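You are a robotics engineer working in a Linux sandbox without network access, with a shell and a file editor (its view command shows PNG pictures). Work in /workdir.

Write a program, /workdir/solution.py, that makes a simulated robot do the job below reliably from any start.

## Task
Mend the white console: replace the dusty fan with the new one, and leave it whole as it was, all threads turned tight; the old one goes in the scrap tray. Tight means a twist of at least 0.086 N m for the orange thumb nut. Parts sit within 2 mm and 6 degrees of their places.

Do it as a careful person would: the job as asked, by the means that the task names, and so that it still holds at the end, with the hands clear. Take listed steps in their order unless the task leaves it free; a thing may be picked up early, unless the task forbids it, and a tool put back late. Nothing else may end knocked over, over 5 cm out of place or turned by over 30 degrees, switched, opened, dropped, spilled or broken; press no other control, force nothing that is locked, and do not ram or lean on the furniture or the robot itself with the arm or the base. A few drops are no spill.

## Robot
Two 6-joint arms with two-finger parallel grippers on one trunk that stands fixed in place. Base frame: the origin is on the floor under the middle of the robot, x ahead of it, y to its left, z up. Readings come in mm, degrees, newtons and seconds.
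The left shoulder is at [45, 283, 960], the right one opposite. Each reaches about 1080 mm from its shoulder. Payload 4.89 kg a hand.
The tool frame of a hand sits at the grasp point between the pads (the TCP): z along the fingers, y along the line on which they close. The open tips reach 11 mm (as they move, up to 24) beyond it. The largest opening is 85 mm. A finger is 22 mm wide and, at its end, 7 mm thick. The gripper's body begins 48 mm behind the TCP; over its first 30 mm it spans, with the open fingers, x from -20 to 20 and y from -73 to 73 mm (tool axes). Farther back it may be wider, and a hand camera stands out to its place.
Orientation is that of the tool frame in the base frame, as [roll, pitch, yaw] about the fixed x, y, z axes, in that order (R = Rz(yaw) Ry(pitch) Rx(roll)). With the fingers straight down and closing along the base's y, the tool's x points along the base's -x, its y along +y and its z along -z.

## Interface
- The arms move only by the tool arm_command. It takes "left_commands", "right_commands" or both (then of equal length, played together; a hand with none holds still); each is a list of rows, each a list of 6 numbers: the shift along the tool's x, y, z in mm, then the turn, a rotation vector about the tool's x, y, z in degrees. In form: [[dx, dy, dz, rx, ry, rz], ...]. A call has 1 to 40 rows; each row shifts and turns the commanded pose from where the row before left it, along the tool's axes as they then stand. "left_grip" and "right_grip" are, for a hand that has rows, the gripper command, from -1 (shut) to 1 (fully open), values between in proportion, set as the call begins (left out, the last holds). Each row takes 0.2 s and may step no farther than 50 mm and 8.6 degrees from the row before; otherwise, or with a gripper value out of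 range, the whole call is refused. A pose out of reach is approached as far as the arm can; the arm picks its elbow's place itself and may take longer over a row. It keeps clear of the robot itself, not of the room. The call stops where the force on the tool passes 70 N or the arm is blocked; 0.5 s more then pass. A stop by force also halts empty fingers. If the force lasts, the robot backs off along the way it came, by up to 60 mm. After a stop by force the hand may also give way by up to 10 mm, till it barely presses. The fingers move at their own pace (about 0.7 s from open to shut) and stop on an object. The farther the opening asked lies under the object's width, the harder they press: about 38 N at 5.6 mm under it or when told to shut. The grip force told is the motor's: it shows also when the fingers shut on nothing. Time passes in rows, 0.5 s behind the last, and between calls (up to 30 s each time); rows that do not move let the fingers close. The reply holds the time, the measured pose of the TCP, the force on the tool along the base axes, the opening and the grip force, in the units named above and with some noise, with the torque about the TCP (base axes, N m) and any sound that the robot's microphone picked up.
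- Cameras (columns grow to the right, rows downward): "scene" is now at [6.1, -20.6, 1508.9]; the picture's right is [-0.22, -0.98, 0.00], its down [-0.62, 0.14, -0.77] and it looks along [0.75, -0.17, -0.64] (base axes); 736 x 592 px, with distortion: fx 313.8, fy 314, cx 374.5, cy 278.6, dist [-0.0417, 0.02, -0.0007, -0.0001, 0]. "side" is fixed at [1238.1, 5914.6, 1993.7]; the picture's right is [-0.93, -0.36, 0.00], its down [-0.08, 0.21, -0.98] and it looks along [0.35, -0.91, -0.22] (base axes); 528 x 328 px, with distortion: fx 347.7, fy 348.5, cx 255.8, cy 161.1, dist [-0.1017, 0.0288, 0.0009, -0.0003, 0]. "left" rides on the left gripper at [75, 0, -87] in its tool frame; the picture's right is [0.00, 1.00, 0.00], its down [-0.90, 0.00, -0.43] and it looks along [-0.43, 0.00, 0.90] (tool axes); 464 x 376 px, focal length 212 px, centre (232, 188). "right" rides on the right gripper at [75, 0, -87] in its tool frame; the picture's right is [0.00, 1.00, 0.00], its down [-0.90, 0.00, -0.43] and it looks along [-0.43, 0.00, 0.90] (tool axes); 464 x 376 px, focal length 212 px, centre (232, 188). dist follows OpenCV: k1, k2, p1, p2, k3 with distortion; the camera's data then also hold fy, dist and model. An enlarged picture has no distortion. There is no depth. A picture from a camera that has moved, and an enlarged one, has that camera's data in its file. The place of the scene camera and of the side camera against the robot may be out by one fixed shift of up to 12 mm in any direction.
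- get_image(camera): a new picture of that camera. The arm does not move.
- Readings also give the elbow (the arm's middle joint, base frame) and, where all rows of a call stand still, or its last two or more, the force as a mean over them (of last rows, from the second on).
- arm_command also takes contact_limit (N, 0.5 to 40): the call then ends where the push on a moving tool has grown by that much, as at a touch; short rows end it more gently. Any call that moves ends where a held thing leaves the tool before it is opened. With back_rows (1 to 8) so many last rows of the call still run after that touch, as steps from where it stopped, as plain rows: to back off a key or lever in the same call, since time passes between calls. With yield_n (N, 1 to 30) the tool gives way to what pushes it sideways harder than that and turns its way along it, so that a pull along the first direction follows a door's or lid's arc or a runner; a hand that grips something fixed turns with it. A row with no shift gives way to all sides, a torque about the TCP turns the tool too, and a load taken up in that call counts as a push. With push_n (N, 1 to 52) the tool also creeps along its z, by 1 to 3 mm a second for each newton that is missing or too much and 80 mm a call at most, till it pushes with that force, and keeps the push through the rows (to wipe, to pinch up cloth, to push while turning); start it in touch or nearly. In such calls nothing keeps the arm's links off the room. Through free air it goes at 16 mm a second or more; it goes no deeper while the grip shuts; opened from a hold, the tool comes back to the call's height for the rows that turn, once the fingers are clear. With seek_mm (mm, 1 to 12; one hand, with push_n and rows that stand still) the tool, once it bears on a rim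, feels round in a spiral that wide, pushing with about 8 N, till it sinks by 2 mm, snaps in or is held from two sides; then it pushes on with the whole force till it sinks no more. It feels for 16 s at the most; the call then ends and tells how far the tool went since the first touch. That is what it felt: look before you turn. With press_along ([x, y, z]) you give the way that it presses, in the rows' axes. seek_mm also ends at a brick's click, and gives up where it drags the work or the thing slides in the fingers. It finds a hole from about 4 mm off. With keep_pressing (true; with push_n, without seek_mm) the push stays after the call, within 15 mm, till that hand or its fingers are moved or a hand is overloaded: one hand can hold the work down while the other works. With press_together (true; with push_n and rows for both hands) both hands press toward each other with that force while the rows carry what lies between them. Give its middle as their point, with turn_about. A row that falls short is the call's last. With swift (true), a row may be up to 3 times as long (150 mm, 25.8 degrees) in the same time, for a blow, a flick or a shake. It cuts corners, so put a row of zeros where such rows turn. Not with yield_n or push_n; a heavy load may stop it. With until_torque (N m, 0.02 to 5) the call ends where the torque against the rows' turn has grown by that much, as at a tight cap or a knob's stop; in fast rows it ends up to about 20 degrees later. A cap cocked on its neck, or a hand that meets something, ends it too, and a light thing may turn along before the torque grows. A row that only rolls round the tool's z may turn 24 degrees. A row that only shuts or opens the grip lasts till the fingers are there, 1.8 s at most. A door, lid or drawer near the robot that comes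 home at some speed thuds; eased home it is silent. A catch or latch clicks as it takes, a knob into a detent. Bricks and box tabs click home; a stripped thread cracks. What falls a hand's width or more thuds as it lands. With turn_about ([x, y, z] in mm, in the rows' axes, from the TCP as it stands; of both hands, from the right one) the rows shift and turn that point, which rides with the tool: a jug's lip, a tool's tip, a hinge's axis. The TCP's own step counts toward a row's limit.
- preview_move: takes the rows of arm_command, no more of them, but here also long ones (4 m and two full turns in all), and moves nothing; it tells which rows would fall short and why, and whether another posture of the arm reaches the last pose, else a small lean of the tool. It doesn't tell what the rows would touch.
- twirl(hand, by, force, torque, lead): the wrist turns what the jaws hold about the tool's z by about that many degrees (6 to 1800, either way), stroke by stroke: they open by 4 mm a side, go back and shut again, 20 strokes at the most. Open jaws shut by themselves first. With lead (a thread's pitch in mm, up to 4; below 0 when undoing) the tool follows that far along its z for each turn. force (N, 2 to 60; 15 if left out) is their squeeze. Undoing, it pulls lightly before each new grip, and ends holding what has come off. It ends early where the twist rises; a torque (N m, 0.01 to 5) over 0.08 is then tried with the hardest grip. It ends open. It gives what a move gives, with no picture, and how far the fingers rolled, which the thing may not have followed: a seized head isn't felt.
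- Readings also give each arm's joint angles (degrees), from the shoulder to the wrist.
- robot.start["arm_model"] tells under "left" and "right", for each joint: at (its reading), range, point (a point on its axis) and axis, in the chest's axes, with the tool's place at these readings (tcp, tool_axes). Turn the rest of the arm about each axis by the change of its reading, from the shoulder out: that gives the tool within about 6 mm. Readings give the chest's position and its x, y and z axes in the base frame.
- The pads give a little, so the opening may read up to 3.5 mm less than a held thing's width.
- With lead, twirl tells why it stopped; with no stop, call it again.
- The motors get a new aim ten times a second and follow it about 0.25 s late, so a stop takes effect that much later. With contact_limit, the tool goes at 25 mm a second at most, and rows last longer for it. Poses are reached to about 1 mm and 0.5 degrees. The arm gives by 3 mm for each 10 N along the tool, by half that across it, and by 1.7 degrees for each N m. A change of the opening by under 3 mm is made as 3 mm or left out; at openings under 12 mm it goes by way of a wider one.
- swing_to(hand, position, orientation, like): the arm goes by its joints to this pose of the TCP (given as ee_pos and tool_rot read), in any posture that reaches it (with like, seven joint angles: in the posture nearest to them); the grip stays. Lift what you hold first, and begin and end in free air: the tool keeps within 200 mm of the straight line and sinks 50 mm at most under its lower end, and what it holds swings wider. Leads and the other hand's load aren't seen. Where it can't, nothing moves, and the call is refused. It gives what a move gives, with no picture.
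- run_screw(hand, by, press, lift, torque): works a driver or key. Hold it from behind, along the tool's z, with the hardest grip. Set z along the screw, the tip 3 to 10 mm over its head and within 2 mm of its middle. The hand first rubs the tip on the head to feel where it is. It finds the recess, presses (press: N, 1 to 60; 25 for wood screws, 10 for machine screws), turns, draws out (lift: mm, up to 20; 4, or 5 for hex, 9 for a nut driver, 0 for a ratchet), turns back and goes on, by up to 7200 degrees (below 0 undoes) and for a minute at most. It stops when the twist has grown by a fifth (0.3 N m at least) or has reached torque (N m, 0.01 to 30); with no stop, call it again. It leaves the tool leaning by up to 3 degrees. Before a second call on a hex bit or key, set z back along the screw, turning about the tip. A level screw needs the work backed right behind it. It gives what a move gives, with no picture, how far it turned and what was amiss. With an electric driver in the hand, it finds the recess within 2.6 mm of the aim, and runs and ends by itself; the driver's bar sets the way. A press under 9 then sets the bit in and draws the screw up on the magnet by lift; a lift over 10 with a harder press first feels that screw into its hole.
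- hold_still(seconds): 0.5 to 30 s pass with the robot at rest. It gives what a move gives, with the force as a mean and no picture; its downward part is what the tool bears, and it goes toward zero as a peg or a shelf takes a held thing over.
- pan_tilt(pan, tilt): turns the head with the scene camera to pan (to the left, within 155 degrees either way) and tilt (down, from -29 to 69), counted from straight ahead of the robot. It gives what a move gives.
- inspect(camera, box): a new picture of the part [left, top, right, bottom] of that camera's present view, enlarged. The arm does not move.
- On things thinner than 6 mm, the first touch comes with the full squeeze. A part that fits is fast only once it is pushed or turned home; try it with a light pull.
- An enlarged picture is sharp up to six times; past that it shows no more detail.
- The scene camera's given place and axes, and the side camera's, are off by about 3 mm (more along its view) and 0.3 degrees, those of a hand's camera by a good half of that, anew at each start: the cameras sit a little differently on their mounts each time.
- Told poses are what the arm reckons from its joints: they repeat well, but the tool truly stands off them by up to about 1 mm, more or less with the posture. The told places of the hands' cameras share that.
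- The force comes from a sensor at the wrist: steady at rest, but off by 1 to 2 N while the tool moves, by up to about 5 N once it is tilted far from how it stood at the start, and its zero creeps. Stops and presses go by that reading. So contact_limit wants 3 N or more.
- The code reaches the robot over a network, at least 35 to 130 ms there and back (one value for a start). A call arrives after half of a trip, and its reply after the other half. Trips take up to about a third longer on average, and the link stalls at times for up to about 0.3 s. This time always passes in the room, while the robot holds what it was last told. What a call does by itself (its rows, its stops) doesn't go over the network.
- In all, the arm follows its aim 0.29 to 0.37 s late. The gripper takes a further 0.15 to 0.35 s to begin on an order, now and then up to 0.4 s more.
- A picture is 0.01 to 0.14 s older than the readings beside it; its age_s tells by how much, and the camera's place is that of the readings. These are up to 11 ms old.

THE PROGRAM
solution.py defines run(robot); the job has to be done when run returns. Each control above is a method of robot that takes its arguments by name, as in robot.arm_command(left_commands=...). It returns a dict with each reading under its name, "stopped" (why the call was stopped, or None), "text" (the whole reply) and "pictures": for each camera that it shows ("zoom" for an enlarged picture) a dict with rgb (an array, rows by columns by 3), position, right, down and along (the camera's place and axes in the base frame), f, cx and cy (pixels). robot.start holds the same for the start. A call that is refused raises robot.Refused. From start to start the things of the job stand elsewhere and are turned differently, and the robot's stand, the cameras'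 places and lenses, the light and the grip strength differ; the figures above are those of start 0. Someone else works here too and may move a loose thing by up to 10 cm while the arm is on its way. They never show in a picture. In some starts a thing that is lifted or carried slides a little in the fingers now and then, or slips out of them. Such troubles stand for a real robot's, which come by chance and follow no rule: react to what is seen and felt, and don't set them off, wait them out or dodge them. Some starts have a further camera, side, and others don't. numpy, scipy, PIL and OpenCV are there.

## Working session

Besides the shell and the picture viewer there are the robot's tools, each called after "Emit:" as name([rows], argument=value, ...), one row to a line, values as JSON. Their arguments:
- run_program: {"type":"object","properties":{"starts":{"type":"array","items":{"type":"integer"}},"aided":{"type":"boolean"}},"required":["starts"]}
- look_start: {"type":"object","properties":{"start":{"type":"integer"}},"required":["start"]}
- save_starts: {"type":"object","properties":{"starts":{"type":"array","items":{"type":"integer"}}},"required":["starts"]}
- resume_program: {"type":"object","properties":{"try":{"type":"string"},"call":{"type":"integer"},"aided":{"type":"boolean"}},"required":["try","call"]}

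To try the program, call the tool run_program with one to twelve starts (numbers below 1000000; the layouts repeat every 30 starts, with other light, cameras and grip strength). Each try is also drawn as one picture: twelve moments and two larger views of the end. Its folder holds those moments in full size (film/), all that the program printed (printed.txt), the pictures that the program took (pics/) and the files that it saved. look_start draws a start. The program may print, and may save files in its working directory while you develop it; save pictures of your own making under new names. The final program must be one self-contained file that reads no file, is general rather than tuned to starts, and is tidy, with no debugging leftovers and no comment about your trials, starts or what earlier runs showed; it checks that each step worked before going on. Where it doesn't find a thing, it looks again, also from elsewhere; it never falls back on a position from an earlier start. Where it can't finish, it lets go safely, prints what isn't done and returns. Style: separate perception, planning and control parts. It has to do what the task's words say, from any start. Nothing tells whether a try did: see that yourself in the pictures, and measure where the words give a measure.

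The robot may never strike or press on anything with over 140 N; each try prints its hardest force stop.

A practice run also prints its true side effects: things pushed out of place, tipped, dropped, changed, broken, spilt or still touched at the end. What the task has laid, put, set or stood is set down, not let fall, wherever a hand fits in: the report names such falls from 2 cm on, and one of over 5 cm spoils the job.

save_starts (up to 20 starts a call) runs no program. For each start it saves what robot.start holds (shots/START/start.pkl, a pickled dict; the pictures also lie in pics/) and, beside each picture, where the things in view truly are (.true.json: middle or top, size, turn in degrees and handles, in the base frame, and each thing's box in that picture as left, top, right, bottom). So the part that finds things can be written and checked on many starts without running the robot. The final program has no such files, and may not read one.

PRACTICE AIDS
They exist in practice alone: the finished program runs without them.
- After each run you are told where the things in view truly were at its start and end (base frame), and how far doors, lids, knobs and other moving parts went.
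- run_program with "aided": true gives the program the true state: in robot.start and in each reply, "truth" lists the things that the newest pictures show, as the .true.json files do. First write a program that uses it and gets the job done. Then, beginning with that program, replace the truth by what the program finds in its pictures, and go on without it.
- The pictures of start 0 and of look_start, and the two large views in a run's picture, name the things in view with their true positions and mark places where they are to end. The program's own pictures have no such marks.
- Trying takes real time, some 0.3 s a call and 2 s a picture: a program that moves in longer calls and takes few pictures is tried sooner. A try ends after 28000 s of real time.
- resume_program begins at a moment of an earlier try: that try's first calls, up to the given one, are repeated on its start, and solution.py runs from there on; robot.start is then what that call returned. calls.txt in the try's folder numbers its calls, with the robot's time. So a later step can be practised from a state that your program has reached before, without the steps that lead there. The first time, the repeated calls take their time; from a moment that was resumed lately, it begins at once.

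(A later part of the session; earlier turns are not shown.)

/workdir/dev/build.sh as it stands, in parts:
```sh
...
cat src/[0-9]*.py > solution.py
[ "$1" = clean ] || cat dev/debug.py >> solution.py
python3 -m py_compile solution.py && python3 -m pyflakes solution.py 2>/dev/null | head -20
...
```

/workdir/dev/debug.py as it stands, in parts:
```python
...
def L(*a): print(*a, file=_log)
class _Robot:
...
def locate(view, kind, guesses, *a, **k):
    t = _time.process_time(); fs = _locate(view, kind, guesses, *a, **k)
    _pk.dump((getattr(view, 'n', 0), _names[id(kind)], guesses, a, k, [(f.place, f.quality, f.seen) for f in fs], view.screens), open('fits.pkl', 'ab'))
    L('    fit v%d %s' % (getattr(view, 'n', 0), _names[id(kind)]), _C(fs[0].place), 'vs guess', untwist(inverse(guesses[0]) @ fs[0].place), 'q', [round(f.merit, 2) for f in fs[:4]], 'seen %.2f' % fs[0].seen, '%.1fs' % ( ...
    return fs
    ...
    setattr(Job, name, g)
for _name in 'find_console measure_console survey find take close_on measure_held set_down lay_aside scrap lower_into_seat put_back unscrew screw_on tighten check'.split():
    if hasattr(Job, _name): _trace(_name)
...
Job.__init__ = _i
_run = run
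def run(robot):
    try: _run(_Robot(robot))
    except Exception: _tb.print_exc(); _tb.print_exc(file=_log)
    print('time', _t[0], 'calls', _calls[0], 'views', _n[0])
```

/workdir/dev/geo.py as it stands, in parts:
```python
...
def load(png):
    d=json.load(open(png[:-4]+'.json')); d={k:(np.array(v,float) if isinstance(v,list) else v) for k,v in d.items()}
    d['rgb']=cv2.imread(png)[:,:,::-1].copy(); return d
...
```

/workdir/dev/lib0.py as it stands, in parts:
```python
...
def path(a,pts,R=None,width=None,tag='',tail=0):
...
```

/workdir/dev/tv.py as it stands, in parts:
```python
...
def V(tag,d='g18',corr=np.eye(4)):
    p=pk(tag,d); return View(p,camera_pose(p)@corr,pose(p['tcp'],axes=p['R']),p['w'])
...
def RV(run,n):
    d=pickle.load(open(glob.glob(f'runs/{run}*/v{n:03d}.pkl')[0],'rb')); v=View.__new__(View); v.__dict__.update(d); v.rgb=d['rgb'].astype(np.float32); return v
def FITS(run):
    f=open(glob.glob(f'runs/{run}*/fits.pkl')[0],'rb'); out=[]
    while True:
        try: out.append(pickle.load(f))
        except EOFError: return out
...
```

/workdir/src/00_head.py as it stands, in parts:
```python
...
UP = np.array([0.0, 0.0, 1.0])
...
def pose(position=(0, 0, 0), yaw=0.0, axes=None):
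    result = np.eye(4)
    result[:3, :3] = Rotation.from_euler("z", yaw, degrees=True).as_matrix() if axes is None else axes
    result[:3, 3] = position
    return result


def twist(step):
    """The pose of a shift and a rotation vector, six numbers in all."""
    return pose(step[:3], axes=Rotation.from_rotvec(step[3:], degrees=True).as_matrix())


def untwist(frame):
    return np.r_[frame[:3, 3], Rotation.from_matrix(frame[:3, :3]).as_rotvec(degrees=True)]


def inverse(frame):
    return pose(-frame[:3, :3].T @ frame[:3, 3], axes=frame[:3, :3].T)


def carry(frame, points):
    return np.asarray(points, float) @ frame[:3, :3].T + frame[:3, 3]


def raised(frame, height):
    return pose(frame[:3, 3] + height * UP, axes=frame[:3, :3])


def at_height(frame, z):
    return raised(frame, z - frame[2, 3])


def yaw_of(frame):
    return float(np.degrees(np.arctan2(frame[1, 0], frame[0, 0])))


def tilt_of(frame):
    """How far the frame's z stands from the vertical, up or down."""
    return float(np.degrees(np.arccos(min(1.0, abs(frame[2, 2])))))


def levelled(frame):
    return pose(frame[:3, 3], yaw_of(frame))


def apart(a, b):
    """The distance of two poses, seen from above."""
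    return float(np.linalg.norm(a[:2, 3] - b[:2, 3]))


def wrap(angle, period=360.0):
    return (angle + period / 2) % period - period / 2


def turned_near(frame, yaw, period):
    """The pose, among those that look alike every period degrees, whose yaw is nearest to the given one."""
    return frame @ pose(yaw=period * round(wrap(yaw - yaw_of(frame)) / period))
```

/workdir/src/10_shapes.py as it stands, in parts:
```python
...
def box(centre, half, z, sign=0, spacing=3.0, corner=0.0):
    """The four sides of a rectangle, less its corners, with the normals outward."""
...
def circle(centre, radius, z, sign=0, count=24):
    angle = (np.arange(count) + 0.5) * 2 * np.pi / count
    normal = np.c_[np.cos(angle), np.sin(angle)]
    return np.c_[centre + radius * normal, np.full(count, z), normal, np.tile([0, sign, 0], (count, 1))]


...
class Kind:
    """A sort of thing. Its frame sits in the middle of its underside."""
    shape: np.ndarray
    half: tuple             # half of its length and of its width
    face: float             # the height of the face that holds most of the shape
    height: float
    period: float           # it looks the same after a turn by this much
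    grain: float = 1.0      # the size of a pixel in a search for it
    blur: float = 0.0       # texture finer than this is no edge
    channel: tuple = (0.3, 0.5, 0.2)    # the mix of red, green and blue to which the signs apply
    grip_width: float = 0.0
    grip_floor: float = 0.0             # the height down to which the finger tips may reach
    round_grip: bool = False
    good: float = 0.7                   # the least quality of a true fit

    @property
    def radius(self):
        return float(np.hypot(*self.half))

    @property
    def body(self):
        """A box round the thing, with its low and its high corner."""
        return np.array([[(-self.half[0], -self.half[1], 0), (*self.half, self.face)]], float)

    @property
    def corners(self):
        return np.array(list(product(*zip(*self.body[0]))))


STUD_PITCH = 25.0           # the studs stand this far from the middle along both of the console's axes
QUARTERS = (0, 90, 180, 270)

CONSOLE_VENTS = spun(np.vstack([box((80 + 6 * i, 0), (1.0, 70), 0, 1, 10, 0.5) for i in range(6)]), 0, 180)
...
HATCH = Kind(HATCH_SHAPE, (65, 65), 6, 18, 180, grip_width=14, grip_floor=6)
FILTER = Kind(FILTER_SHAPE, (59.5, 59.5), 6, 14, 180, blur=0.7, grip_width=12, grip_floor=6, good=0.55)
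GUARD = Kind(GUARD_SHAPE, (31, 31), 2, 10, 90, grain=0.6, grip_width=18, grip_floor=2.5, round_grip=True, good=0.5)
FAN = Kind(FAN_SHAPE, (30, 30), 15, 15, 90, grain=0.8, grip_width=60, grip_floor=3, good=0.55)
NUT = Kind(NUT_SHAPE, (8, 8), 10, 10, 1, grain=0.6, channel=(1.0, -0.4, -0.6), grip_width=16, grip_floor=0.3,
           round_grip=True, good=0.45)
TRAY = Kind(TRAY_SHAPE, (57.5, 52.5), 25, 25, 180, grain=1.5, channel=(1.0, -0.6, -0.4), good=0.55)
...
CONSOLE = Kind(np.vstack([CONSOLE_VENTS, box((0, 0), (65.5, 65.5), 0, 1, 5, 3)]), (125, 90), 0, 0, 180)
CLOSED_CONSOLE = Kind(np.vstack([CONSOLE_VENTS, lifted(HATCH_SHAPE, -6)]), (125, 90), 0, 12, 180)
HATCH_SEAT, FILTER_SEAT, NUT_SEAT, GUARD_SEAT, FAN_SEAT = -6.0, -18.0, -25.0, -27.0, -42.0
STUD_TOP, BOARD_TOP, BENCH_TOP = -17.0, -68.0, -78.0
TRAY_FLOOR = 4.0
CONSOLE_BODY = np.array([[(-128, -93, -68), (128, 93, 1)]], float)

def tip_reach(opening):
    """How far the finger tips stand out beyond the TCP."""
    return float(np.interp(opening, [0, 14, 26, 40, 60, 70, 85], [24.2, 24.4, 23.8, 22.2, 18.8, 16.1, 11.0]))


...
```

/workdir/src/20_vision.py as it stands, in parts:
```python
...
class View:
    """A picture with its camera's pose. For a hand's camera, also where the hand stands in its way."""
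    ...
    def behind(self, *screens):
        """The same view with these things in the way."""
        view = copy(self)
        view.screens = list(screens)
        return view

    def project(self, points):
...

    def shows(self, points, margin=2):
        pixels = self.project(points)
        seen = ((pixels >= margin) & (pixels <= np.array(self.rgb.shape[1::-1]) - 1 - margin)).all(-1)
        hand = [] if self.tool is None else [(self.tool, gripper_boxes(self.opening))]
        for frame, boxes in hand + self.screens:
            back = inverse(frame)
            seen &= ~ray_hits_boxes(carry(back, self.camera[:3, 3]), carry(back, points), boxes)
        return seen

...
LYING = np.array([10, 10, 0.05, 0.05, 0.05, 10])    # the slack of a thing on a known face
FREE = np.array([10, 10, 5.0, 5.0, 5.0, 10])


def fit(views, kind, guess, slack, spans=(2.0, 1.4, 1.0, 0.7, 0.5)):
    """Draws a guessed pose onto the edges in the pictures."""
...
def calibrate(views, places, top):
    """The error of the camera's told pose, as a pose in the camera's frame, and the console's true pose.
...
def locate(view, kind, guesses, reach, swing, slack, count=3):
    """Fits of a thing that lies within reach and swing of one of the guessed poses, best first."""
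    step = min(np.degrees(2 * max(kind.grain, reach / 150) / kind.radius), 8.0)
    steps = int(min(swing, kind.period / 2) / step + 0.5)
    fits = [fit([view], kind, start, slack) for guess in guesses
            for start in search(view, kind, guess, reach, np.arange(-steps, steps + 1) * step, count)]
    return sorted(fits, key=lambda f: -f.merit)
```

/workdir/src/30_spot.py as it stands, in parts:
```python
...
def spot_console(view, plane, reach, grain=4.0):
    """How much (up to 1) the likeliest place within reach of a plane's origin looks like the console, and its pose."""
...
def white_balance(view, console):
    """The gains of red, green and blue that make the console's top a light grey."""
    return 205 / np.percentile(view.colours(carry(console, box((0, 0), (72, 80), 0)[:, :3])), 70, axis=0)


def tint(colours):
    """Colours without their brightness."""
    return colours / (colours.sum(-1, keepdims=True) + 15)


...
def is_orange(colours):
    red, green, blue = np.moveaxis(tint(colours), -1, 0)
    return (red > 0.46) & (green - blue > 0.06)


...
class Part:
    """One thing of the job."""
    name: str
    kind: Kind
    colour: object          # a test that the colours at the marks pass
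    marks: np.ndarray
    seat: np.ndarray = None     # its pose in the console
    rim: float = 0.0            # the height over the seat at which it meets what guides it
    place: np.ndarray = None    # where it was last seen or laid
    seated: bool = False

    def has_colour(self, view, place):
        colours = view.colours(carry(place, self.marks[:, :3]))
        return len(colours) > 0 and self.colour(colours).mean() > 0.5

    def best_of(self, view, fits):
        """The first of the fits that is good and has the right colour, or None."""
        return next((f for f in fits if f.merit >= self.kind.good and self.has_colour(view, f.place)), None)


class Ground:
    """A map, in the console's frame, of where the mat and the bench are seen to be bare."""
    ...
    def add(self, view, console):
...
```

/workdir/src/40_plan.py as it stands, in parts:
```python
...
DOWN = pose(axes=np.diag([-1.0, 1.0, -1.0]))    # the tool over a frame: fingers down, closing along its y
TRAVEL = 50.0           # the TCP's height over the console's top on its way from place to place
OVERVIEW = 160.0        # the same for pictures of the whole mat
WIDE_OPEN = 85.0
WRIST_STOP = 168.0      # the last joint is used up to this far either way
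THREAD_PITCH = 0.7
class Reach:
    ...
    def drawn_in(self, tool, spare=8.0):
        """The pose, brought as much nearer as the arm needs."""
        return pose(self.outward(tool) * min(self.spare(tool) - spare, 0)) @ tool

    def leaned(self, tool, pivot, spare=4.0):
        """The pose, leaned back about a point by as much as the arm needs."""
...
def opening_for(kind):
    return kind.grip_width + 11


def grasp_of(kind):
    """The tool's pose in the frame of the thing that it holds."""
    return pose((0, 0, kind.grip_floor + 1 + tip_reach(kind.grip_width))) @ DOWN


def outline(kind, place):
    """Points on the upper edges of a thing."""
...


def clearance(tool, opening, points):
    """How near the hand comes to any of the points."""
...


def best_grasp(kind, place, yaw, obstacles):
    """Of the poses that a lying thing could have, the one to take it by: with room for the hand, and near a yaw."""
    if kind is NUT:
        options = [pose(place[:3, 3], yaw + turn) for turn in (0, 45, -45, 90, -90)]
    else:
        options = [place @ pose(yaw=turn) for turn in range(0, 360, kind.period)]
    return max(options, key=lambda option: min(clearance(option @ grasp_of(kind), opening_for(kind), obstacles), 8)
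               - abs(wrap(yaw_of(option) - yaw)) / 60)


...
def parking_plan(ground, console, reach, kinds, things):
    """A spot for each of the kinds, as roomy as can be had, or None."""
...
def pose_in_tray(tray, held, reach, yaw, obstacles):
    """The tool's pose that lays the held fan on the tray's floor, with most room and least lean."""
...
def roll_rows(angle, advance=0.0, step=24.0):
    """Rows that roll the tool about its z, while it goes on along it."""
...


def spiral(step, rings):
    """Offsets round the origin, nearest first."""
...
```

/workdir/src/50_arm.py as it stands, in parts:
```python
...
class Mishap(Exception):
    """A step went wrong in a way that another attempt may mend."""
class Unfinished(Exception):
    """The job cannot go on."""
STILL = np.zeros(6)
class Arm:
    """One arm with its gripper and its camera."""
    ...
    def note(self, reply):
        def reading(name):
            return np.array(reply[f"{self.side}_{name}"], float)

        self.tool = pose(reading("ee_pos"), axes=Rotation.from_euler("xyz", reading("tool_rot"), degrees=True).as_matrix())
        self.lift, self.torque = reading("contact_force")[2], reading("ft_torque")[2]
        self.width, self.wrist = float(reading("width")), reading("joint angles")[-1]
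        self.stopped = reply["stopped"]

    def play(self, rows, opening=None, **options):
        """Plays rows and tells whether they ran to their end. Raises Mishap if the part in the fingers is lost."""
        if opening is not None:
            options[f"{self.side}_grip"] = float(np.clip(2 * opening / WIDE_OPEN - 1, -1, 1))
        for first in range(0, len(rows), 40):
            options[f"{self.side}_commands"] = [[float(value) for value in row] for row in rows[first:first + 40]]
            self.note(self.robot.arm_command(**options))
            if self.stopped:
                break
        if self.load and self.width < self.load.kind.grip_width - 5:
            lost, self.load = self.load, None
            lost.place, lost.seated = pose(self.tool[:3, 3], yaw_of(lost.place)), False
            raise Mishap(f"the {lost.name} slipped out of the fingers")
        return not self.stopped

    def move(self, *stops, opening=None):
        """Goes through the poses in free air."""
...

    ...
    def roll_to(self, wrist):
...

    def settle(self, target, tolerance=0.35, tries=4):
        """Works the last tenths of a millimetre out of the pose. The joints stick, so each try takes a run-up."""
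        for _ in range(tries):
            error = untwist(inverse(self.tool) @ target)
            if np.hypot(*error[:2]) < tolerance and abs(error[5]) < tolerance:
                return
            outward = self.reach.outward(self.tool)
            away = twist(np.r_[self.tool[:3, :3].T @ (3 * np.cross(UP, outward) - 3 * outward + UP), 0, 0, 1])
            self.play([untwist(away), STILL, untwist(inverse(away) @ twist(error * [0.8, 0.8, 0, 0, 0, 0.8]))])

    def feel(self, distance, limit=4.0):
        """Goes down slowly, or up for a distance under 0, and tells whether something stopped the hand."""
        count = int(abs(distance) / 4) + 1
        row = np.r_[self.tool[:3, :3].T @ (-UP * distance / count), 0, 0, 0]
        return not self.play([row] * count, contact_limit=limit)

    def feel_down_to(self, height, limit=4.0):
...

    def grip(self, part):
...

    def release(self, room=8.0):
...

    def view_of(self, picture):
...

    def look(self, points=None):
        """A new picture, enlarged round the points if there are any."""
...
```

View /workdir/dev/t.png

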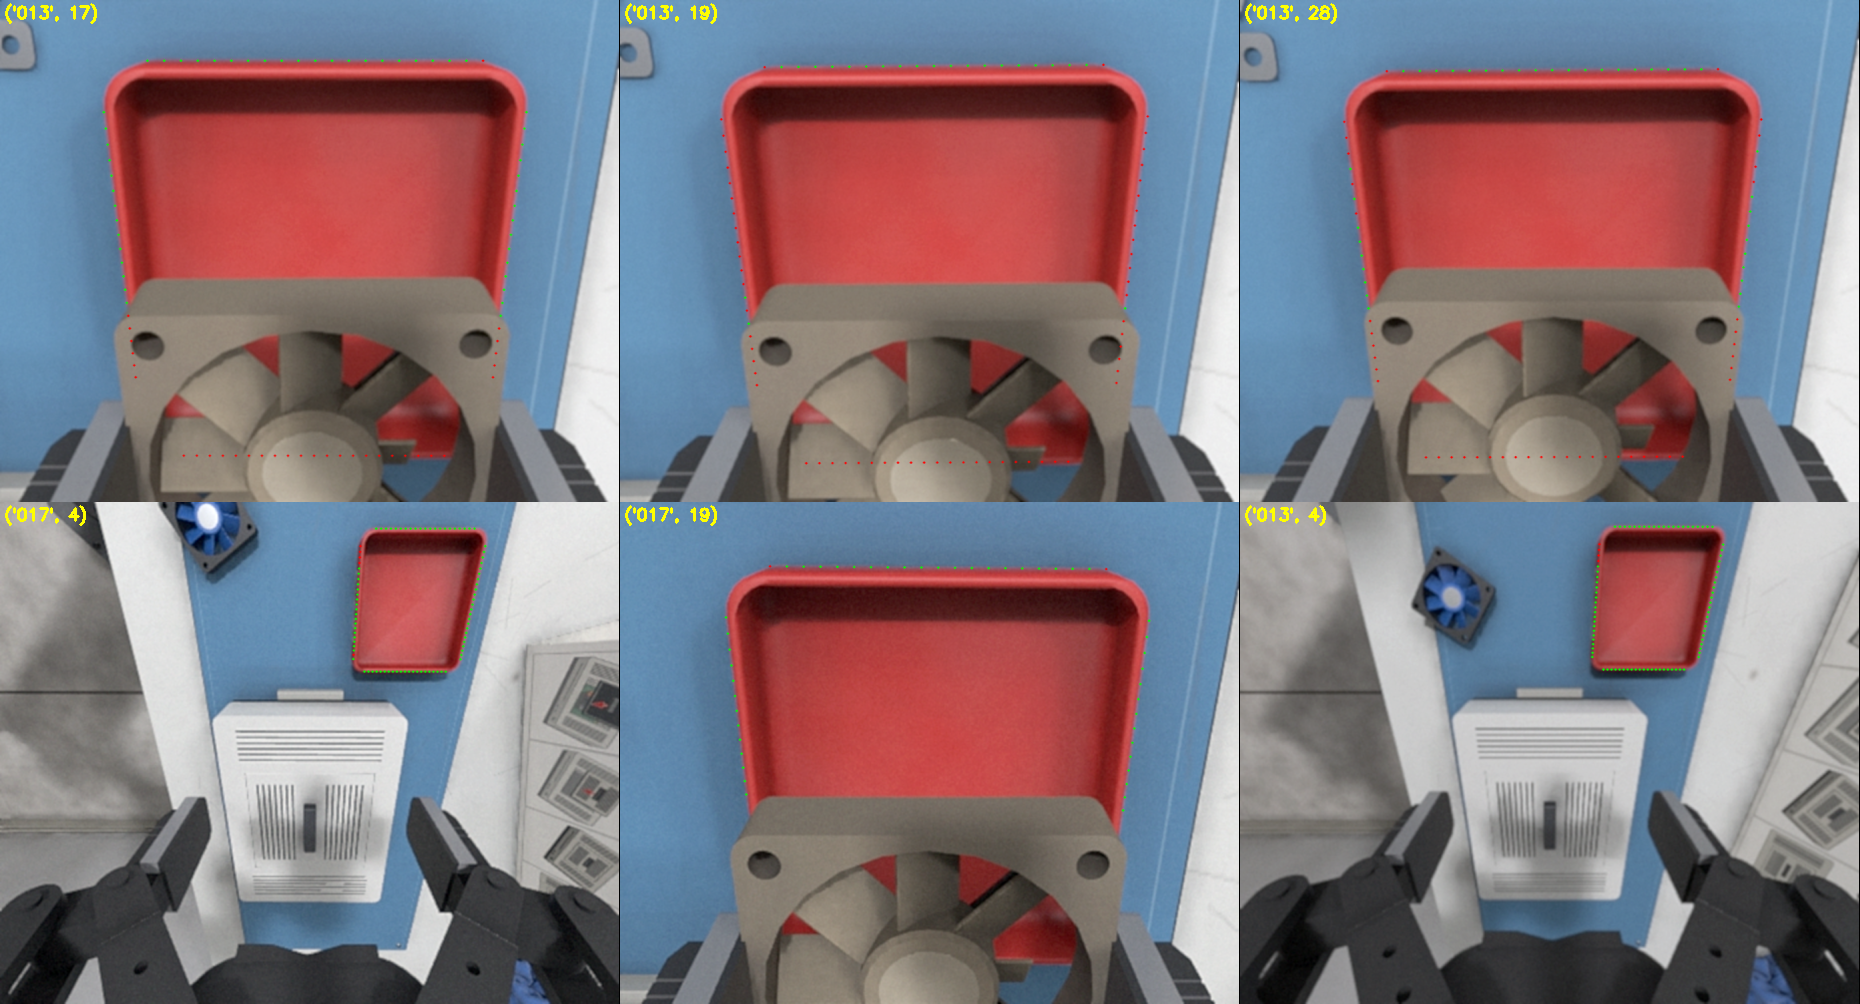

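```bash
cd /workdir && python3 - <<'E'
def sub(f,a,b):
    s=open(f).read(); assert s.count(a)==1,(f,a,s.count(a)); open(f,'w').write(s.replace(a,b))
f='src/00_head.py'
sub(f,'''def apart(a, b):''','''def trued(frame):
    """The pose, levelled if it is tilted by no more than a measurement may be out."""
    return levelled(frame) if tilt_of(frame) < 2 else frame


def apart(a, b):''')
f='src/10_shapes.py'
sub(f,'''    round_grip: bool = False
''','')
sub(f,"grip_floor=2.5, round_grip=True, good=0.5)","grip_floor=2.5, good=0.55)")
sub(f,"""grip_floor=0.3,
           round_grip=True, good=0.45)""","""grip_floor=0.3,
           good=0.55)""")
sub(f,'''CONSOLE_BODY =''','''WELL_EDGES = np.vstack([box((0, 0), (half, half), z)[:, :3] for half, z in ((65.5, 0), (60, -6), (52, -18))])
CONSOLE_BODY =''')
f='src/20_vision.py'
sub(f,'''FREE = np.array([10, 10, 5.0, 5.0, 5.0, 10])
''','''FREE = np.array([10, 10, 5.0, 5.0, 5.0, 10])
TILTED = np.array([10, 10, 8.0, 15.0, 15.0, 10])
HELD = np.array([10, 10, 3.0, 0.3, 3.0, 10])        # between the pads it can tilt about its y alone
''')
f='src/30_spot.py'
sub(f,'''    red, green, blue = np.moveaxis(tint(colours), -1, 0)
    return (red > 0.46) & (green - blue > 0.06)''','''    red, green, blue = np.moveaxis(tint(colours), -1, 0)
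    return (red > 0.44) & (green - blue > 0.1 * (red - blue)) & (green - blue < 0.6 * (red - blue))''')
sub(f,'''    place: np.ndarray = None    # where it was last seen or laid
    seated: bool = False
''','''    push: float = 10.0          # the force in N that takes it home
    place: np.ndarray = None    # where it was last seen, laid or held
    seated: bool = False
    dropped: bool = False
''')
f='src/40_plan.py'
sub(f,'''    """Of the poses that a lying thing could have, the one to take it by: with room for the hand, and near a yaw."""
    if kind is NUT:
        options = [pose(place[:3, 3], yaw + turn) for turn in (0, 45, -45, 90, -90)]
    else:
        options = [place @ pose(yaw=turn) for turn in range(0, 360, kind.period)]
    return max(options, key=lambda option: min(clearance(option @ grasp_of(kind), opening_for(kind), obstacles), 8)
               - abs(wrap(yaw_of(option) - yaw)) / 60)
''','''    """Of the poses that a lying thing could have, the one to take it by: with room for the hand, with both
    fingers equally high, and near a yaw."""
    def merit(option):
        room = min(clearance(option @ grasp_of(kind), opening_for(kind), obstacles), 8)
        return room - 15 * abs(option[2, 1]) - abs(wrap(yaw_of(option) - yaw)) / 60

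    if kind is NUT:
        return max((pose(place[:3, 3], yaw + turn) for turn in (0, 45, -45, 90, -90)), key=merit)
    return max((place @ pose(yaw=turn) for turn in range(0, 360, kind.period)), key=merit)
''')
f='src/50_arm.py'
sub(f,"lost.place, lost.seated = pose(self.tool[:3, 3], yaw_of(lost.place)), False","lost.place, lost.seated, lost.dropped = self.tool @ self.held, False, True")
sub(f,'''    def settle(self, target, tolerance=0.35, tries=4):
        """Works the last tenths of a millimetre out of the pose. The joints stick, so each try takes a run-up."""
        for _ in range(tries):''','''    def settle(self, target, tolerance):
        """Works the last tenths of a millimetre out of the pose. The joints stick, so each try takes a run-up."""
        for _ in range(3):''')
sub(f,"twist(error * [0.8, 0.8, 0, 0, 0, 0.8])","twist(error * [0.5, 0.5, 0, 0, 0, 0.5])")
sub(f,'''        self.lift, self.torque = reading("contact_force")[2], reading("ft_torque")[2]
''','''        self.torque = reading("ft_torque")[2]
''')
E
cat > src/60_job.py <<'E'
# ======================================================================================================
# The job
# ======================================================================================================

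USUAL_TOP = 818.0           # about the height of the console's top on a work bench: where the search begins
REST = (400.0, 640.0, 1150.0)   # where the left hand waits
TIGHT = 0.12                # N m; the job asks for 0.086 at least
STROKE = 2 * WRIST_STOP
THREAD_LENGTH = 4.0         # a nut takes this far over its seat
ATTEMPTS = 7


class Job:
    def __init__(self, robot):
        self.robot = robot
        self.arm = Arm(robot, "right")
        self.console = None
        self.ground = Ground()
        self.spots = {}
        blades = circle((0, 0), 12, 12)
        self.hatch = Part("hatch", HATCH, is_grey, box((0, 0), (60, 60), 6), raised(pose(), HATCH_SEAT), 6, 25)
        self.filter = Part("dust filter", FILTER, is_grey, box((0, 0), (40, 40), 6), raised(pose(), FILTER_SEAT), 12)
        self.guard = Part("guard", GUARD, is_grey, circle((0, 0), 4, 10), raised(pose(), GUARD_SEAT), 10)
        self.old_fan = Part("dusty fan", FAN, is_brown, blades, raised(pose(), FAN_SEAT), 25)
        self.new_fan = Part("new fan", FAN, is_blue, blades, raised(pose(), FAN_SEAT), 25)
        self.nuts = [Part(f"{which} nut", NUT, is_orange, circle((0, 0), 5, 10), rim=8, push=5)
                     for which in ("first", "second")]
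        self.tray = Part("scrap tray", TRAY, is_red, box((0, 0), (48, 43), 15))
        self.stack = [self.hatch, self.filter, *self.nuts, self.guard]
        self.parts = [self.hatch, self.filter, self.guard, self.old_fan, self.new_fan, *self.nuts, self.tray]
        for part in (*self.stack, self.old_fan):
            part.seated = True

    def steps(self):
        """The job as a list of what is to be done, the method that does it, and that method's arguments."""
        return [("find the console", self.find_console), ("look over the bench", self.survey),
                *[(f"take out the {part.name}", self.take_out, part) for part in self.stack],
                ("put the dusty fan in the scrap tray", self.scrap),
                *[(f"fit the {part.name}", self.put_in, part) for part in [self.new_fan, *self.stack[::-1]]],
                ("check the work", self.check)]

    @staticmethod
    def attempt(method, *arguments):
        for _ in range(ATTEMPTS):
            try:
                return method(*arguments)
            except Mishap as mishap:
                reason = str(mishap)
                print(f"Setback: {reason}.")
        raise Unfinished(reason)

    # ---- Getting about

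    @property
    def top(self):
        return self.console[2, 3]

    def travel(self, target, opening=None):
        self.arm.travel(target, self.top + TRAVEL, opening)

    def hover(self, place, height=TRAVEL):
        """Brings the hand over a place, as near as it reaches, and opens it if it is empty."""
        tool = self.arm.reach.drawn_in(at_height(levelled(place), self.top + height) @ DOWN)
        self.travel(tool, None if self.arm.load else WIDE_OPEN)

    def things(self, but=None):
        """The kinds and places of the console and of what lies about it."""
        lying = [part for part in self.parts if part.place is not None and not part.seated]
        return [(CONSOLE, self.console)] + [(p.kind, p.place) for p in lying if p not in (but, self.arm.load)]

    def obstacles(self, but=None):
        return np.vstack([carry(self.console, WELL_EDGES), *[outline(*thing) for thing in self.things(but)]])

    # ---- Finding the console

    def console_guesses(self):
        """Places that look like the console, in the first pictures and then in new ones from elsewhere."""
        plane = pose((550, -150, USUAL_TOP))
        pictures = self.robot.start["pictures"]
        other = Arm(self.robot, "left")
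        views = [View(pictures["scene"]), self.arm.view_of(pictures["right"]), other.view_of(pictures["left"])]
        other.travel(pose(REST) @ DOWN, REST[2])
        for bearing in (0, 45, -45, 20):
            guesses = sorted((spot_console(view, plane, 650) for view in views), key=lambda guess: -guess[0])
            yield from (place for likeness, place in guesses if likeness > 0.35)
            station = at_height(pose(self.arm.reach.foot, bearing) @ pose((550, 0, 0)), USUAL_TOP + 220)
            self.arm.travel(station @ DOWN, station[2, 3], WIDE_OPEN)
            views = [self.arm.look(), View(self.robot.get_image(camera="scene")["pictures"]["scene"])]

    def find_console(self):
        for guess in self.console_guesses():
            outward = self.arm.reach.outward(guess)
            self.console = turned_near(guess, np.degrees(np.arctan2(outward[1], outward[0])) - 90, 180)
            self.hover(self.console @ pose((-80, 0, 0)), OVERVIEW)
            view = self.arm.look()
            likeness, place = max((spot_console(view, raised(self.console, height), 60, 2.5)
                                   for height in range(-36, 37, 12)), key=lambda guess: guess[0])
            if likeness > 0.4:
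                self.console = turned_near(place, yaw_of(self.console), 180)
                self.arm.balance = white_balance(view, self.console)
                if self.measure_console():
                    return
        raise Unfinished("the console is not to be seen")

    def measure_console(self):
        """Finds the console's exact pose and the camera's error, by a touch and by pictures from two sides."""
        self.hover(self.console, TRAVEL + 25)
        self.arm.travel(self.console @ pose((-95, 0, TRAVEL)) @ DOWN, self.top + TRAVEL + 25, 14)
        if not self.arm.feel_down_to(self.top):
            return False
        self.console = at_height(self.console, self.arm.tool[2, 3] - tip_reach(self.arm.width))
        views, places = [], []
        for turn in (180, 0):
            self.hover(self.console @ pose(yaw=turn), TRAVEL + 12)
            views.append(self.arm.look())
            guesses = [raised(self.console, height) for height in (-4, -2, 0, 2, 4)]
            found = locate(views[-1], CLOSED_CONSOLE, guesses, 12, 4, FREE, count=2)[0]
            if found.merit < CLOSED_CONSOLE.good:
                return False
            places.append(found.place)
        self.arm.camera_error, self.console = calibrate(views, places, self.top)
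        return True

    def sight_console(self, view):
        """Follows the console in the little play that its cradle leaves it."""
        found = locate(view, CONSOLE, [self.console], 2, 1, LYING, count=1)[0]
        if found.merit >= CONSOLE.good:
            self.console = found.place

    # ---- Finding the other things

    def levels(self, part):
        """The heights on which a part may lie."""
        levels = [BOARD_TOP, BENCH_TOP]
        if part.seat is not None:
            levels += [BOARD_TOP + TRAY_FLOOR, part.seat[2, 3], part.seat[2, 3] + part.rim, 0.0]
        return self.top + np.unique(levels)

    def stations(self):
        return [self.console @ pose((x, y, 0)) for x, y in ((-130, 0), (-390, -50), (260, 0), (-260, 90), (0, -120))]

    def spot(self, view, part):
        """The likely places of a part in a picture taken from high up."""
        below = pose(view.camera[:3, 3] + 90 * view.camera[:3, 2], yaw_of(self.console))
        fits = locate(view, part.kind, [at_height(below, level) for level in self.levels(part)], 260, 180, FREE)
        places = [other.place for other in self.nuts if part.kind is NUT and other is not part]
        known = len(places)
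        for found in fits:
            if (found.merit > part.kind.good - 0.2 and part.has_colour(view, found.place)
                    and all(view.pixels_apart(found.place, place) > 8 for place in places)):
                places.append(found.place)
        return places[known:]

    def survey(self):
        """Finds the new fan, the tray, and spots for the part in the hand and for those that are to come out."""
        wanted = [part for part in self.parts if part is self.arm.load or part.seated and part in self.stack]
        self.ground = Ground()
        for station in self.stations():
            self.hover(station, OVERVIEW)
            view = self.arm.look()
            self.ground.add(view, self.console)
            for part in (self.new_fan, self.tray):
                if part.place is None:
                    part.place = next(iter(self.spot(view, part)), None)
            spots = parking_plan(self.ground, self.console, self.arm.reach, [p.kind for p in wanted], self.things())
            if spots and self.new_fan.place is not None and self.tray.place is not None:
                self.spots.update(zip(wanted, spots))
                return
        raise Unfinished("the new fan, the scrap tray or room for the parts is not to be seen")

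    def examine(self, part, guess):
        """The exact place of a loose part that lies about at a guess, flat or tilted, or None."""
        kind = part.kind
        guess = best_grasp(kind, guess, yaw_of(self.console), self.obstacles(part))
        self.hover(pose(guess[:3, 3], yaw_of(self.console)) if part is self.tray else guess)
        view = self.arm.look(kind.surround(guess, 16))
        guesses = [at_height(levelled(guess), level) for level in self.levels(part) if abs(level - guess[2, 3]) < 15]
        if kind is not NUT:
            guesses += [guess] + [levelled(guess) @ twist(np.r_[0, 0, 0, 12 * np.cos(way), 12 * np.sin(way), 0])
                                  for way in np.arange(8) * np.pi / 4]
        found = part.best_of(view, locate(view, kind, guesses, 12, 10, LYING if kind is NUT else TILTED, count=2))
        return None if found is None else trued(found.place)

    def guesses(self, part):
        """Where a loose part may be: where it last was, and then where it shows from high up."""
        if not part.dropped:
            yield part.place
        for station in [pose(part.place[:3, 3], yaw_of(self.console)), *self.stations()]:
            self.hover(station, OVERVIEW)
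            yield from self.spot(self.arm.look(), part)[:2]

    def find(self, part):
        for guess in self.guesses(part):
            place = self.examine(part, turned_near(guess, yaw_of(part.place), part.kind.period))
            if place is not None:
                part.place, part.dropped = place, False
                return
        raise Unfinished(f"the {part.name} is not to be seen")

    def sight_in_console(self, part):
        """Looks for a part in its seat, and tells whether it is there."""
        self.hover(self.console)
        view = self.arm.look()
        self.sight_console(view)
        if part.seat is None:
            self.assign_studs(view)
        part.place = self.console @ part.seat
        if part.kind.radius < 50:
            view = self.arm.look(part.kind.surround(part.place, 8))
        found = part.best_of(view, locate(view, part.kind, [part.place], 3, 4, LYING if part.kind is NUT else FREE))
        if found is not None:
            part.place = found.place
        return found is not None

    def assign_studs(self, view):
        seats = [pose((x, y, NUT_SEAT)) for x, y in product((-STUD_PITCH, STUD_PITCH), repeat=2)]
        seats = [seat for seat in seats if self.nuts[0].has_colour(view, self.console @ seat)]
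        if len(seats) != len(self.nuts):
            raise Mishap("the two thumb nuts are not to be seen")
        for nut, seat in zip(self.nuts, seats):
            nut.seat, nut.place = seat, self.console @ seat

    # ---- Taking and laying down

    def take(self, part):
        """Gets a part into the fingers and lifts it clear, wherever it is."""
        if self.arm.load is part:
            return
        if not (part.seated and self.sight_in_console(part)):
            self.find(part)
            part.seated = apart(part.place, self.console @ part.seat) < 4
        if part.seated and part.kind is NUT:
            self.unscrew(part)
        else:
            part.place = best_grasp(part.kind, trued(part.place), yaw_of(self.console), self.obstacles(part))
            self.close_on(part)
        if self.arm.feel(-(part.rim + 2 if part.seated else 4), limit=20):
            self.arm.release()
            raise Mishap(f"the {part.name} is stuck")
        part.seated = False
        self.arm.move(self.arm.reach.drawn_in(at_height(self.arm.tool, self.top + TRAVEL), 4))

    def reach_round(self, part, grasp):
        """Brings the open fingers down on both sides of a part."""
        above = grasp @ pose((0, 0, part.kind.grip_floor - part.kind.height - 4))
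        self.travel(above, opening_for(part.kind))
        self.arm.settle(above, 0.45 if part.kind is NUT else 1.0)
        if self.arm.advance(np.linalg.norm((grasp - self.arm.tool)[:3, 3]), limit=6):
            if self.arm.tool[2, 3] > grasp[2, 3] + 2.5:
                raise Mishap(f"something is in the way of the fingers at the {part.name}")

    def close_on(self, part):
        grasp = self.arm.reach.leaned(part.place @ grasp_of(part.kind), part.place[:3, 3])
        if grasp is None:
            raise Unfinished(f"the {part.name} is out of reach")
        self.reach_round(part, grasp)
        self.arm.grip(part)

    def measure_held(self, view=None):
        """Finds how the part sits in the fingers, and tells whether it could be made out."""
        kind = self.arm.load.kind
        if view is None or kind.radius < 50:
            view = self.arm.look(kind.surround(self.arm.tool @ self.arm.held, 8))
        view, guess = view.behind(), view.tool @ self.arm.held
        guesses = [guess] if kind is NUT else [guess @ twist(np.r_[0, 0, drop, 0, tilt, 0])
                                               for drop, tilt in ((0, 0), (-4, 0), (0, -7), (0, 7))]
        found = locate(view, kind, guesses, 10, 6, LYING if kind is NUT else HELD, count=2)[0]
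        if found.merit >= kind.good:
            self.arm.held = inverse(view.tool) @ found.place
        return found.merit >= kind.good

    def set_down(self, tool):
        """Lowers the held part until it stands, about where the tool has this pose, and lets go of it.

        Tells whether it did.
        """
        part = self.arm.load
        self.travel(raised(tool, 30))
        if not self.arm.feel_down_to(tool[2, 3] - 14) or self.arm.tool[2, 3] > tool[2, 3] + 8:
            return False
        part.place = levelled(self.arm.tool @ self.arm.held)
        self.arm.release(6 if part is self.old_fan else 11)
        self.arm.move(self.arm.reach.drawn_in(raised(self.arm.tool, 30), 2))
        return True

    def lay_aside(self):
        """Lays the held part on its spot."""
        part = self.arm.load
        if part not in self.spots:
            self.survey()
        self.hover(self.spots[part])
        self.measure_held()
        if not self.set_down(self.spots[part] @ inverse(self.arm.held)):
            del self.spots[part]
            raise Mishap(f"the spot for the {part.name} is not free")

    def take_out(self, part):
        self.take(part)
        self.lay_aside()

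    def scrap(self):
        self.take(self.old_fan)
        self.find(self.tray)
        self.measure_held()
        tool = pose_in_tray(levelled(self.tray.place), self.arm.held, self.arm.reach, yaw_of(self.console),
                            self.obstacles())
        if tool is None:
            raise Unfinished("the scrap tray is out of reach")
        if not (self.set_down(tool) and self.fan_is_in_tray()):
            raise Mishap("the dusty fan did not come to lie on the tray's floor")

    def fan_is_in_tray(self):
        self.find(self.tray)
        self.find(self.old_fan)
        corners = carry(inverse(self.tray.place) @ self.old_fan.place, FAN.corners)
        return (np.abs(corners) < (*TRAY.half, TRAY.height)).all()

    # ---- Fitting

    def lower_into_seat(self, part):
        """Lowers the held part into its seat, or a nut onto the beginning of its thread."""
        self.travel(at_height(self.console @ part.seat @ inverse(self.arm.held), self.top + TRAVEL))
        view = self.arm.look()
        if not self.measure_held(view):
            raise Mishap(f"the {part.name} is not to be made out in the fingers")
        self.sight_console(view)
        seat = self.console @ part.seat
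        if part.kind is NUT:
            if np.hypot(*self.arm.held[:2, 3]) > 1.0:
                raise Mishap(f"the {part.name} is off the middle of the fingers")
            self.arm.roll_to(-WRIST_STOP)
            seat = seat @ pose(yaw=yaw_of(self.arm.tool @ self.arm.held) - yaw_of(seat))
        stop = THREAD_LENGTH if part.kind is NUT else 0.0
        for offset in spiral(0.6, 1):
            tool = seat @ pose(offset) @ inverse(self.arm.held)
            self.arm.move(raised(tool, part.rim + 2))
            self.arm.settle(raised(tool, part.rim + 2), 0.4)
            touched = self.arm.feel_down_to(tool[2, 3] + stop - 3 - 0.4 * part.push, part.push)
            if touched and self.arm.tool[2, 3] < tool[2, 3] + stop + 2:
                return
        raise Mishap(f"the {part.name} does not go into its seat")

    def put_in(self, part):
        if self.arm.load:
            self.lay_aside()    # after a setback, begin with a fresh hold
        self.take(part)
        self.lower_into_seat(part)
        if part.kind is NUT:
            self.screw_on(part)
        else:
            self.arm.release()
            part.seated = True
        if not self.sits_right(part):
            raise Mishap(f"the {part.name} does not sit right")

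    def sits_right(self, part):
        if not self.sight_in_console(part):
            return False
        seat = turned_near(self.console @ part.seat, yaw_of(part.place), part.kind.period)
        return np.abs(carry(part.place, part.kind.corners) - carry(seat, part.kind.corners)).max() < 2

    # ---- The thumb nuts

    def comes_along(self):
        """Tries the nut in the fingers with a light pull."""
        before = self.arm.tool[2, 3]
        self.arm.play([[0, 0, -2.5, 0, 0, 0], STILL])
        return self.arm.tool[2, 3] > before + 1.2

    def unscrew(self, nut):
        """Ends with the nut off its thread and in the fingers."""
        stud = self.console @ nut.seat
        self.hover(pose(stud[:3, 3], yaw_of(self.console)))
        self.arm.roll_to(WRIST_STOP)
        grasp = pose(stud[:3, 3], yaw_of(self.arm.tool @ DOWN)) @ grasp_of(NUT)
        self.reach_round(nut, grasp)
        rise = THREAD_PITCH * STROKE / 360
        for stroke in range(1, 15):
            self.arm.play([STILL, *roll_rows(-STROKE, -rise)], opening=0)
            if self.arm.width < NUT.grip_width - 3.5:
                raise Mishap(f"the fingers did not get hold of the {nut.name}")
            pulled = stroke * rise > THREAD_LENGTH - 1
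            if pulled and self.comes_along():
                self.arm.load, self.arm.held = nut, inverse(grasp_of(NUT))
                return
            too_high = self.arm.tool[2, 3] + 2.5 * pulled - (grasp[2, 3] + min(stroke * rise, THREAD_LENGTH))
            self.arm.play([STILL, *roll_rows(STROKE, too_high)], opening=NUT.grip_width + 8)
        raise Unfinished(f"the {nut.name} does not come off")

    def screw_on(self, nut):
        """Turns the nut that rests on its stud down until it is tight, and lets go of it."""
        fall = THREAD_PITCH * STROKE / 360
        end = (self.console @ nut.seat @ grasp_of(NUT))[2, 3]
        self.arm.play([[0, 0, 1, 0, 0, 0]])
        self.arm.load, nut.seated = None, True
        for stroke in range(1, 13):
            ran_free = self.arm.play([STILL, *roll_rows(WRIST_STOP - self.arm.wrist, fall)], opening=0,
                                     until_torque=TIGHT / 2)
            too_high = self.arm.tool[2, 3] - end - max(THREAD_LENGTH - stroke * fall, 0)
            self.arm.play([STILL, *roll_rows(-WRIST_STOP - self.arm.wrist, too_high)], opening=NUT.grip_width + 8)
            if not ran_free and self.tighten():
                if stroke * fall < THREAD_LENGTH - 1.5:
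                    raise Mishap(f"the {nut.name} binds on its thread")
                return
        raise Mishap(f"the {nut.name} does not get tight")

    def tighten(self):
        """Turns the nut in small steps, and tells whether the twist rose to what is wanted."""
        self.arm.play([STILL] * 4)
        zero, twists = self.arm.torque, [0.0, 0.0]
        self.arm.play([STILL], opening=0)
        while min(twists[-2:]) < TIGHT and len(twists) < 30 and (len(twists) < 8 or max(twists) > TIGHT / 3):
            self.arm.play([*roll_rows(3 if twists[-1] > 0.8 * TIGHT else 6), STILL, STILL])
            twists.append(self.arm.torque - zero)
        self.arm.play([STILL], opening=NUT.grip_width + 8)
        return min(twists[-2:]) >= TIGHT

    # ---- The end

    def check(self):
        if self.arm.load is self.old_fan or not self.fan_is_in_tray():
            self.scrap()
        if self.arm.load or not self.sits_right(self.hatch):
            self.put_in(self.hatch)

    def let_go(self):
        """Lays down what the hand may hold, and lifts the hand clear."""
        if self.arm.load:
            self.lay_aside()
        self.arm.move(self.arm.reach.drawn_in(at_height(self.arm.tool, USUAL_TOP + OVERVIEW + 40)))


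def run(robot):
    job = Job(robot)
    steps = job.steps()
    try:
        while steps:
            job.attempt(*steps[0][1:])
            del steps[0]
    except (Unfinished, robot.Refused) as trouble:
        print(f"Stopped: {trouble}. Not done: {'; '.join(name for name, *_ in steps)}.")
    try:
        job.attempt(job.let_go)
    except (Unfinished, robot.Refused) as trouble:
        print(f"The hand is not clear: {trouble}.")
E
python3 - <<'E'
def sub(f,a,b):
    s=open(f).read(); assert s.count(a)==1,(f,a,s.count(a)); open(f,'w').write(s.replace(a,b))
import os; os.chdir('/workdir')
sub('src/10_shapes.py','''        return np.array(list(product(*zip(*self.body[0]))))
''','''        return np.array(list(product(*zip(*self.body[0]))))

    def surround(self, place, margin):
        """The corners of a box that is a margin wider than the thing at this place."""
        return carry(place, self.corners + margin * np.sign(self.corners * [1, 1, 0]))
''')
sub('src/20_vision.py','''    def shows(self, points, margin=2):''','''    def pixels_apart(self, a, b):
        return float(np.linalg.norm(self.project(a[:3, 3]) - self.project(b[:3, 3])))

    def shows(self, points, margin=2):''')
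sub('src/50_arm.py','''        count = int(abs(distance) / 4) + 1
        row = np.r_[self.tool[:3, :3].T @ (-UP * distance / count), 0, 0, 0]
        return not self.play([row] * count, contact_limit=limit)
''','''        return self.advance(distance, limit, self.tool[:3, :3].T @ -UP)
''')
sub('src/50_arm.py','''    def feel(self, distance, limit=4.0):''','''    def advance(self, distance, limit, way=(0, 0, 1)):
        """Goes slowly along a way in the tool's axes, and tells whether a push of limit N stopped the hand."""
        count = int(abs(distance) / 4) + 1
        return not self.play([np.r_[way, 0, 0, 0] * distance / count] * count, contact_limit=limit)

    def feel(self, distance, limit=4.0):''')
sub('dev/debug.py',"'find_console measure_console survey find take close_on measure_held set_down lay_aside scrap lower_into_seat put_back unscrew screw_on tighten check'","'find_console measure_console survey find take close_on measure_held set_down take_out lay_aside scrap lower_into_seat put_in unscrew screw_on tighten check let_go'")
sub('dev/debug.py',"""    _pk.dump((getattr(view, 'n', 0)""","""    if not fs: L('    fit none'); return fs
    _pk.dump((getattr(view, 'n', 0)""")
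sub('dev/debug.py',"""_run = run
def run(robot):
    try: _run(_Robot(robot))
""","""_steps = Job.steps
_RESUME = None; _EXPERIMENT = None
_PF = ('seat', 'place', 'seated', 'dropped')
def _state(j):
    a = j.arm; ix = lambda p: None if p is None else j.parts.index(p)
    st = j.robot.start
    start = {k: v for k, v in st.items() if k not in ('pictures', 'truth')}
    start['pictures'] = {'right': dict(st['pictures']['right'], rgb=np.zeros(np.shape(st['pictures']['right']['rgb']), np.uint8))}
    return dict(call=_calls[0], start=start, console=j.console, spots={ix(p): s for p, s in j.spots.items()}, parts=[{k: getattr(p, k) for k in _PF} for p in j.parts],
                arm=dict(camera_error=a.camera_error, balance=a.balance, held=a.held), load=ix(a.load))
def _restore(j, s):
    j.console = s['console']; j.spots = {j.parts[i]: v for i, v in s['spots'].items()}
    for p, d in zip(j.parts, s['parts']): p.__dict__.update(d)
    j.arm.__dict__.update(s['arm']); j.arm.load = None if s['load'] is None else j.parts[s['load']]
def steps(self):
    out = []
    def wrapped(i, f):
        def g(*a):
            if not _os.path.exists('state%02d.pkl' % i):
                _pk.dump(dict(_state(self), step=i), open('state%02d.pkl' % i, 'wb')); L('STEP %d call %d' % (i, _calls[0]))
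            return f(*a)
        return g
    out = [(s[0], wrapped(i, s[1]), *s[2:]) for i, s in enumerate(_steps(self))]
    if _RESUME:
        _restore(self, _RESUME); self.arm.note(self.robot.r.start); out = out[_RESUME['step']:_RESUME.get('end')]
    if _EXPERIMENT: return [('experiment', _EXPERIMENT, self)]
    return out
Job.steps = steps
_run = run
def run(robot):
    r = _Robot(robot)
    if _RESUME: r.start = _RESUME['start']; _calls[0] = _RESUME['call']
    try: _run(r)
""")
E
cat > dev/resume.py <<'E'
"""resume.py RUN STEP [END] [experiment file]: builds solution.py to go on from that step"""
import sys,glob,pickle,zlib,base64,subprocess,os
os.chdir('/workdir'); subprocess.run(['dev/build.sh'])
d=glob.glob(f'runs/{sys.argv[1]}*')[0]
s=pickle.load(open(f'{d}/state{int(sys.argv[2]):02d}.pkl','rb'))
rest=sys.argv[3:]
if rest and rest[0].isdigit(): s['end']=int(rest.pop(0))
with open('solution.py','a') as f:
    f.write('\nimport zlib as _z, base64 as _b\n_RESUME = _pk.loads(_z.decompress(_b.b64decode(%r)))\n'%base64.b64encode(zlib.compress(pickle.dumps(s))))
    if rest: f.write(open(rest[0]).read())
print('try',os.path.basename(d),'call',s['call'])
E
dev/build.sh
cat > /tmp/a.py <<'E'
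exec(open('dev/tv.py').read())
for run,ns in (('017',(35,37,39,41,43,22,30)),):
  done=set()
  for n,name,gs,a,k,res,scr in FITS(run):
    if n not in ns or n in done: continue
    done.add(n); v=RV(run,n).behind(); kind=globals()[name]; guess=v.tool@v.held
    guesses = [guess] if kind is NUT else [guess @ twist(np.r_[0, 0, drop, 0, tilt, 0]) for drop, tilt in ((0, 0), (-4, 0), (0, -7), (0, 7))]
    t=time.time(); fs=locate(v, kind, guesses, 10, 6, LYING if kind is NUT else HELD, count=2)
    print(n,name,[round(f.merit,2) for f in fs],untwist(grasp_of(kind)@inverse(v.tool)@fs[0].place),'%.1f'%(time.time()-t))
for tag,kind in (('z_hatchheld',HATCH),('z_filterheld',FILTER),('z_hatchheldz',HATCH),('z_filterheldz',FILTER),('z_guardheldz',GUARD),('z_fanheldz',FAN),('z_nutheld1',NUT)):
    v=V(tag[2:]) if not glob.glob('dev/g18/'+tag) and 0 else None
    try: v=V(tag)
    except Exception: v=V(tag[2:])
    guess=v.tool@inverse(grasp_of(kind))
    guesses = [guess] if kind is NUT else [guess @ twist(np.r_[0, 0, drop, 0, tilt, 0]) for drop, tilt in ((0, 0), (-4, 0), (0, -7), (0, 7))]
    t=time.time(); fs=locate(v, kind, guesses, 10, 6, LYING if kind is NUT else HELD, count=2)
    print(tag,[round(f.merit,2) for f in fs],'%.2f'%fs[0].seen,untwist(grasp_of(kind)@inverse(v.tool)@fs[0].place),'%.1f'%(time.time()-t))
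E
python3 /tmp/a.py
```

```text
1409 solution.py
22 FAN [0.81, 0.81, 0.47, 0.42, 0.35, 0.28, 0.24, 0.24] [-0.36  0.13  0.31  0.06 -0.38  0.08] 0.2
30 GUARD [0.8, 0.78, 0.76, 0.58, 0.44, 0.42, 0.36, 0.35] [-0.93  0.16 -0.21  0.01  0.29 -0.13] 0.3
35 NUT [0.74, 0.3] [ 0.02  0.13  0.38 -0.1  -0.2   1.77] 0.0
37 NUT [0.73, 0.26] [-0.01  0.11  0.38 -0.11 -0.2   5.36] 0.0
39 NUT [0.77, 0.3] [ 0.01  0.1   0.38 -0.1  -0.2   1.44] 0.0
41 NUT [0.73, 0.27] [ 0.02  0.1   0.38 -0.1  -0.2   2.19] 0.0
43 NUT [0.74, 0.29] [ 0.01  0.11  0.38 -0.1  -0.2   1.6 ] 0.0
z_hatchheld [0.94, 0.94, 0.94, 0.88, 0.83, 0.83, 0.37, 0.35] 0.55 [ 1.67 -0.65 -2.86 -0.2  -0.    0.12] 0.3
z_filterheld [0.75, 0.68, 0.67, 0.66, 0.44, 0.4, 0.39, 0.29] 0.61 [ 1.87 -0.83 -2.93  0.02 -0.38  0.16] 0.3
z_hatchheldz [0.96, 0.96, 0.96, 0.96, 0.94, 0.93, 0.48, 0.35] 0.55 [ 1.59 -0.66 -2.63 -0.23 -0.01  0.12] 0.3
z_filterheldz [0.87, 0.66, 0.52, 0.52, 0.44, 0.38, 0.33, 0.33] 0.53 [ 1.98 -0.81 -2.81 -0.05 -0.56  0.13] 0.3
z_guardheldz [0.56, 0.54, 0.52, 0.49, 0.46, 0.43, 0.36, 0.31] 0.26 [-0.62 -0.12 -0.18 -0.43  5.78 -6.58] 0.2
z_fanheldz [0.93, 0.93, 0.42, 0.4, 0.34, 0.25, 0.21, 0.18] 0.52 [ 1.05 -0.83 -3.56 -0.03 -0.16 -0.19] 0.2
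z_nutheld1 [0.54, 0.54] 0.13 [ 2.74 -0.91 -0.   -0.   -0.   -0.  ] 0.0
```

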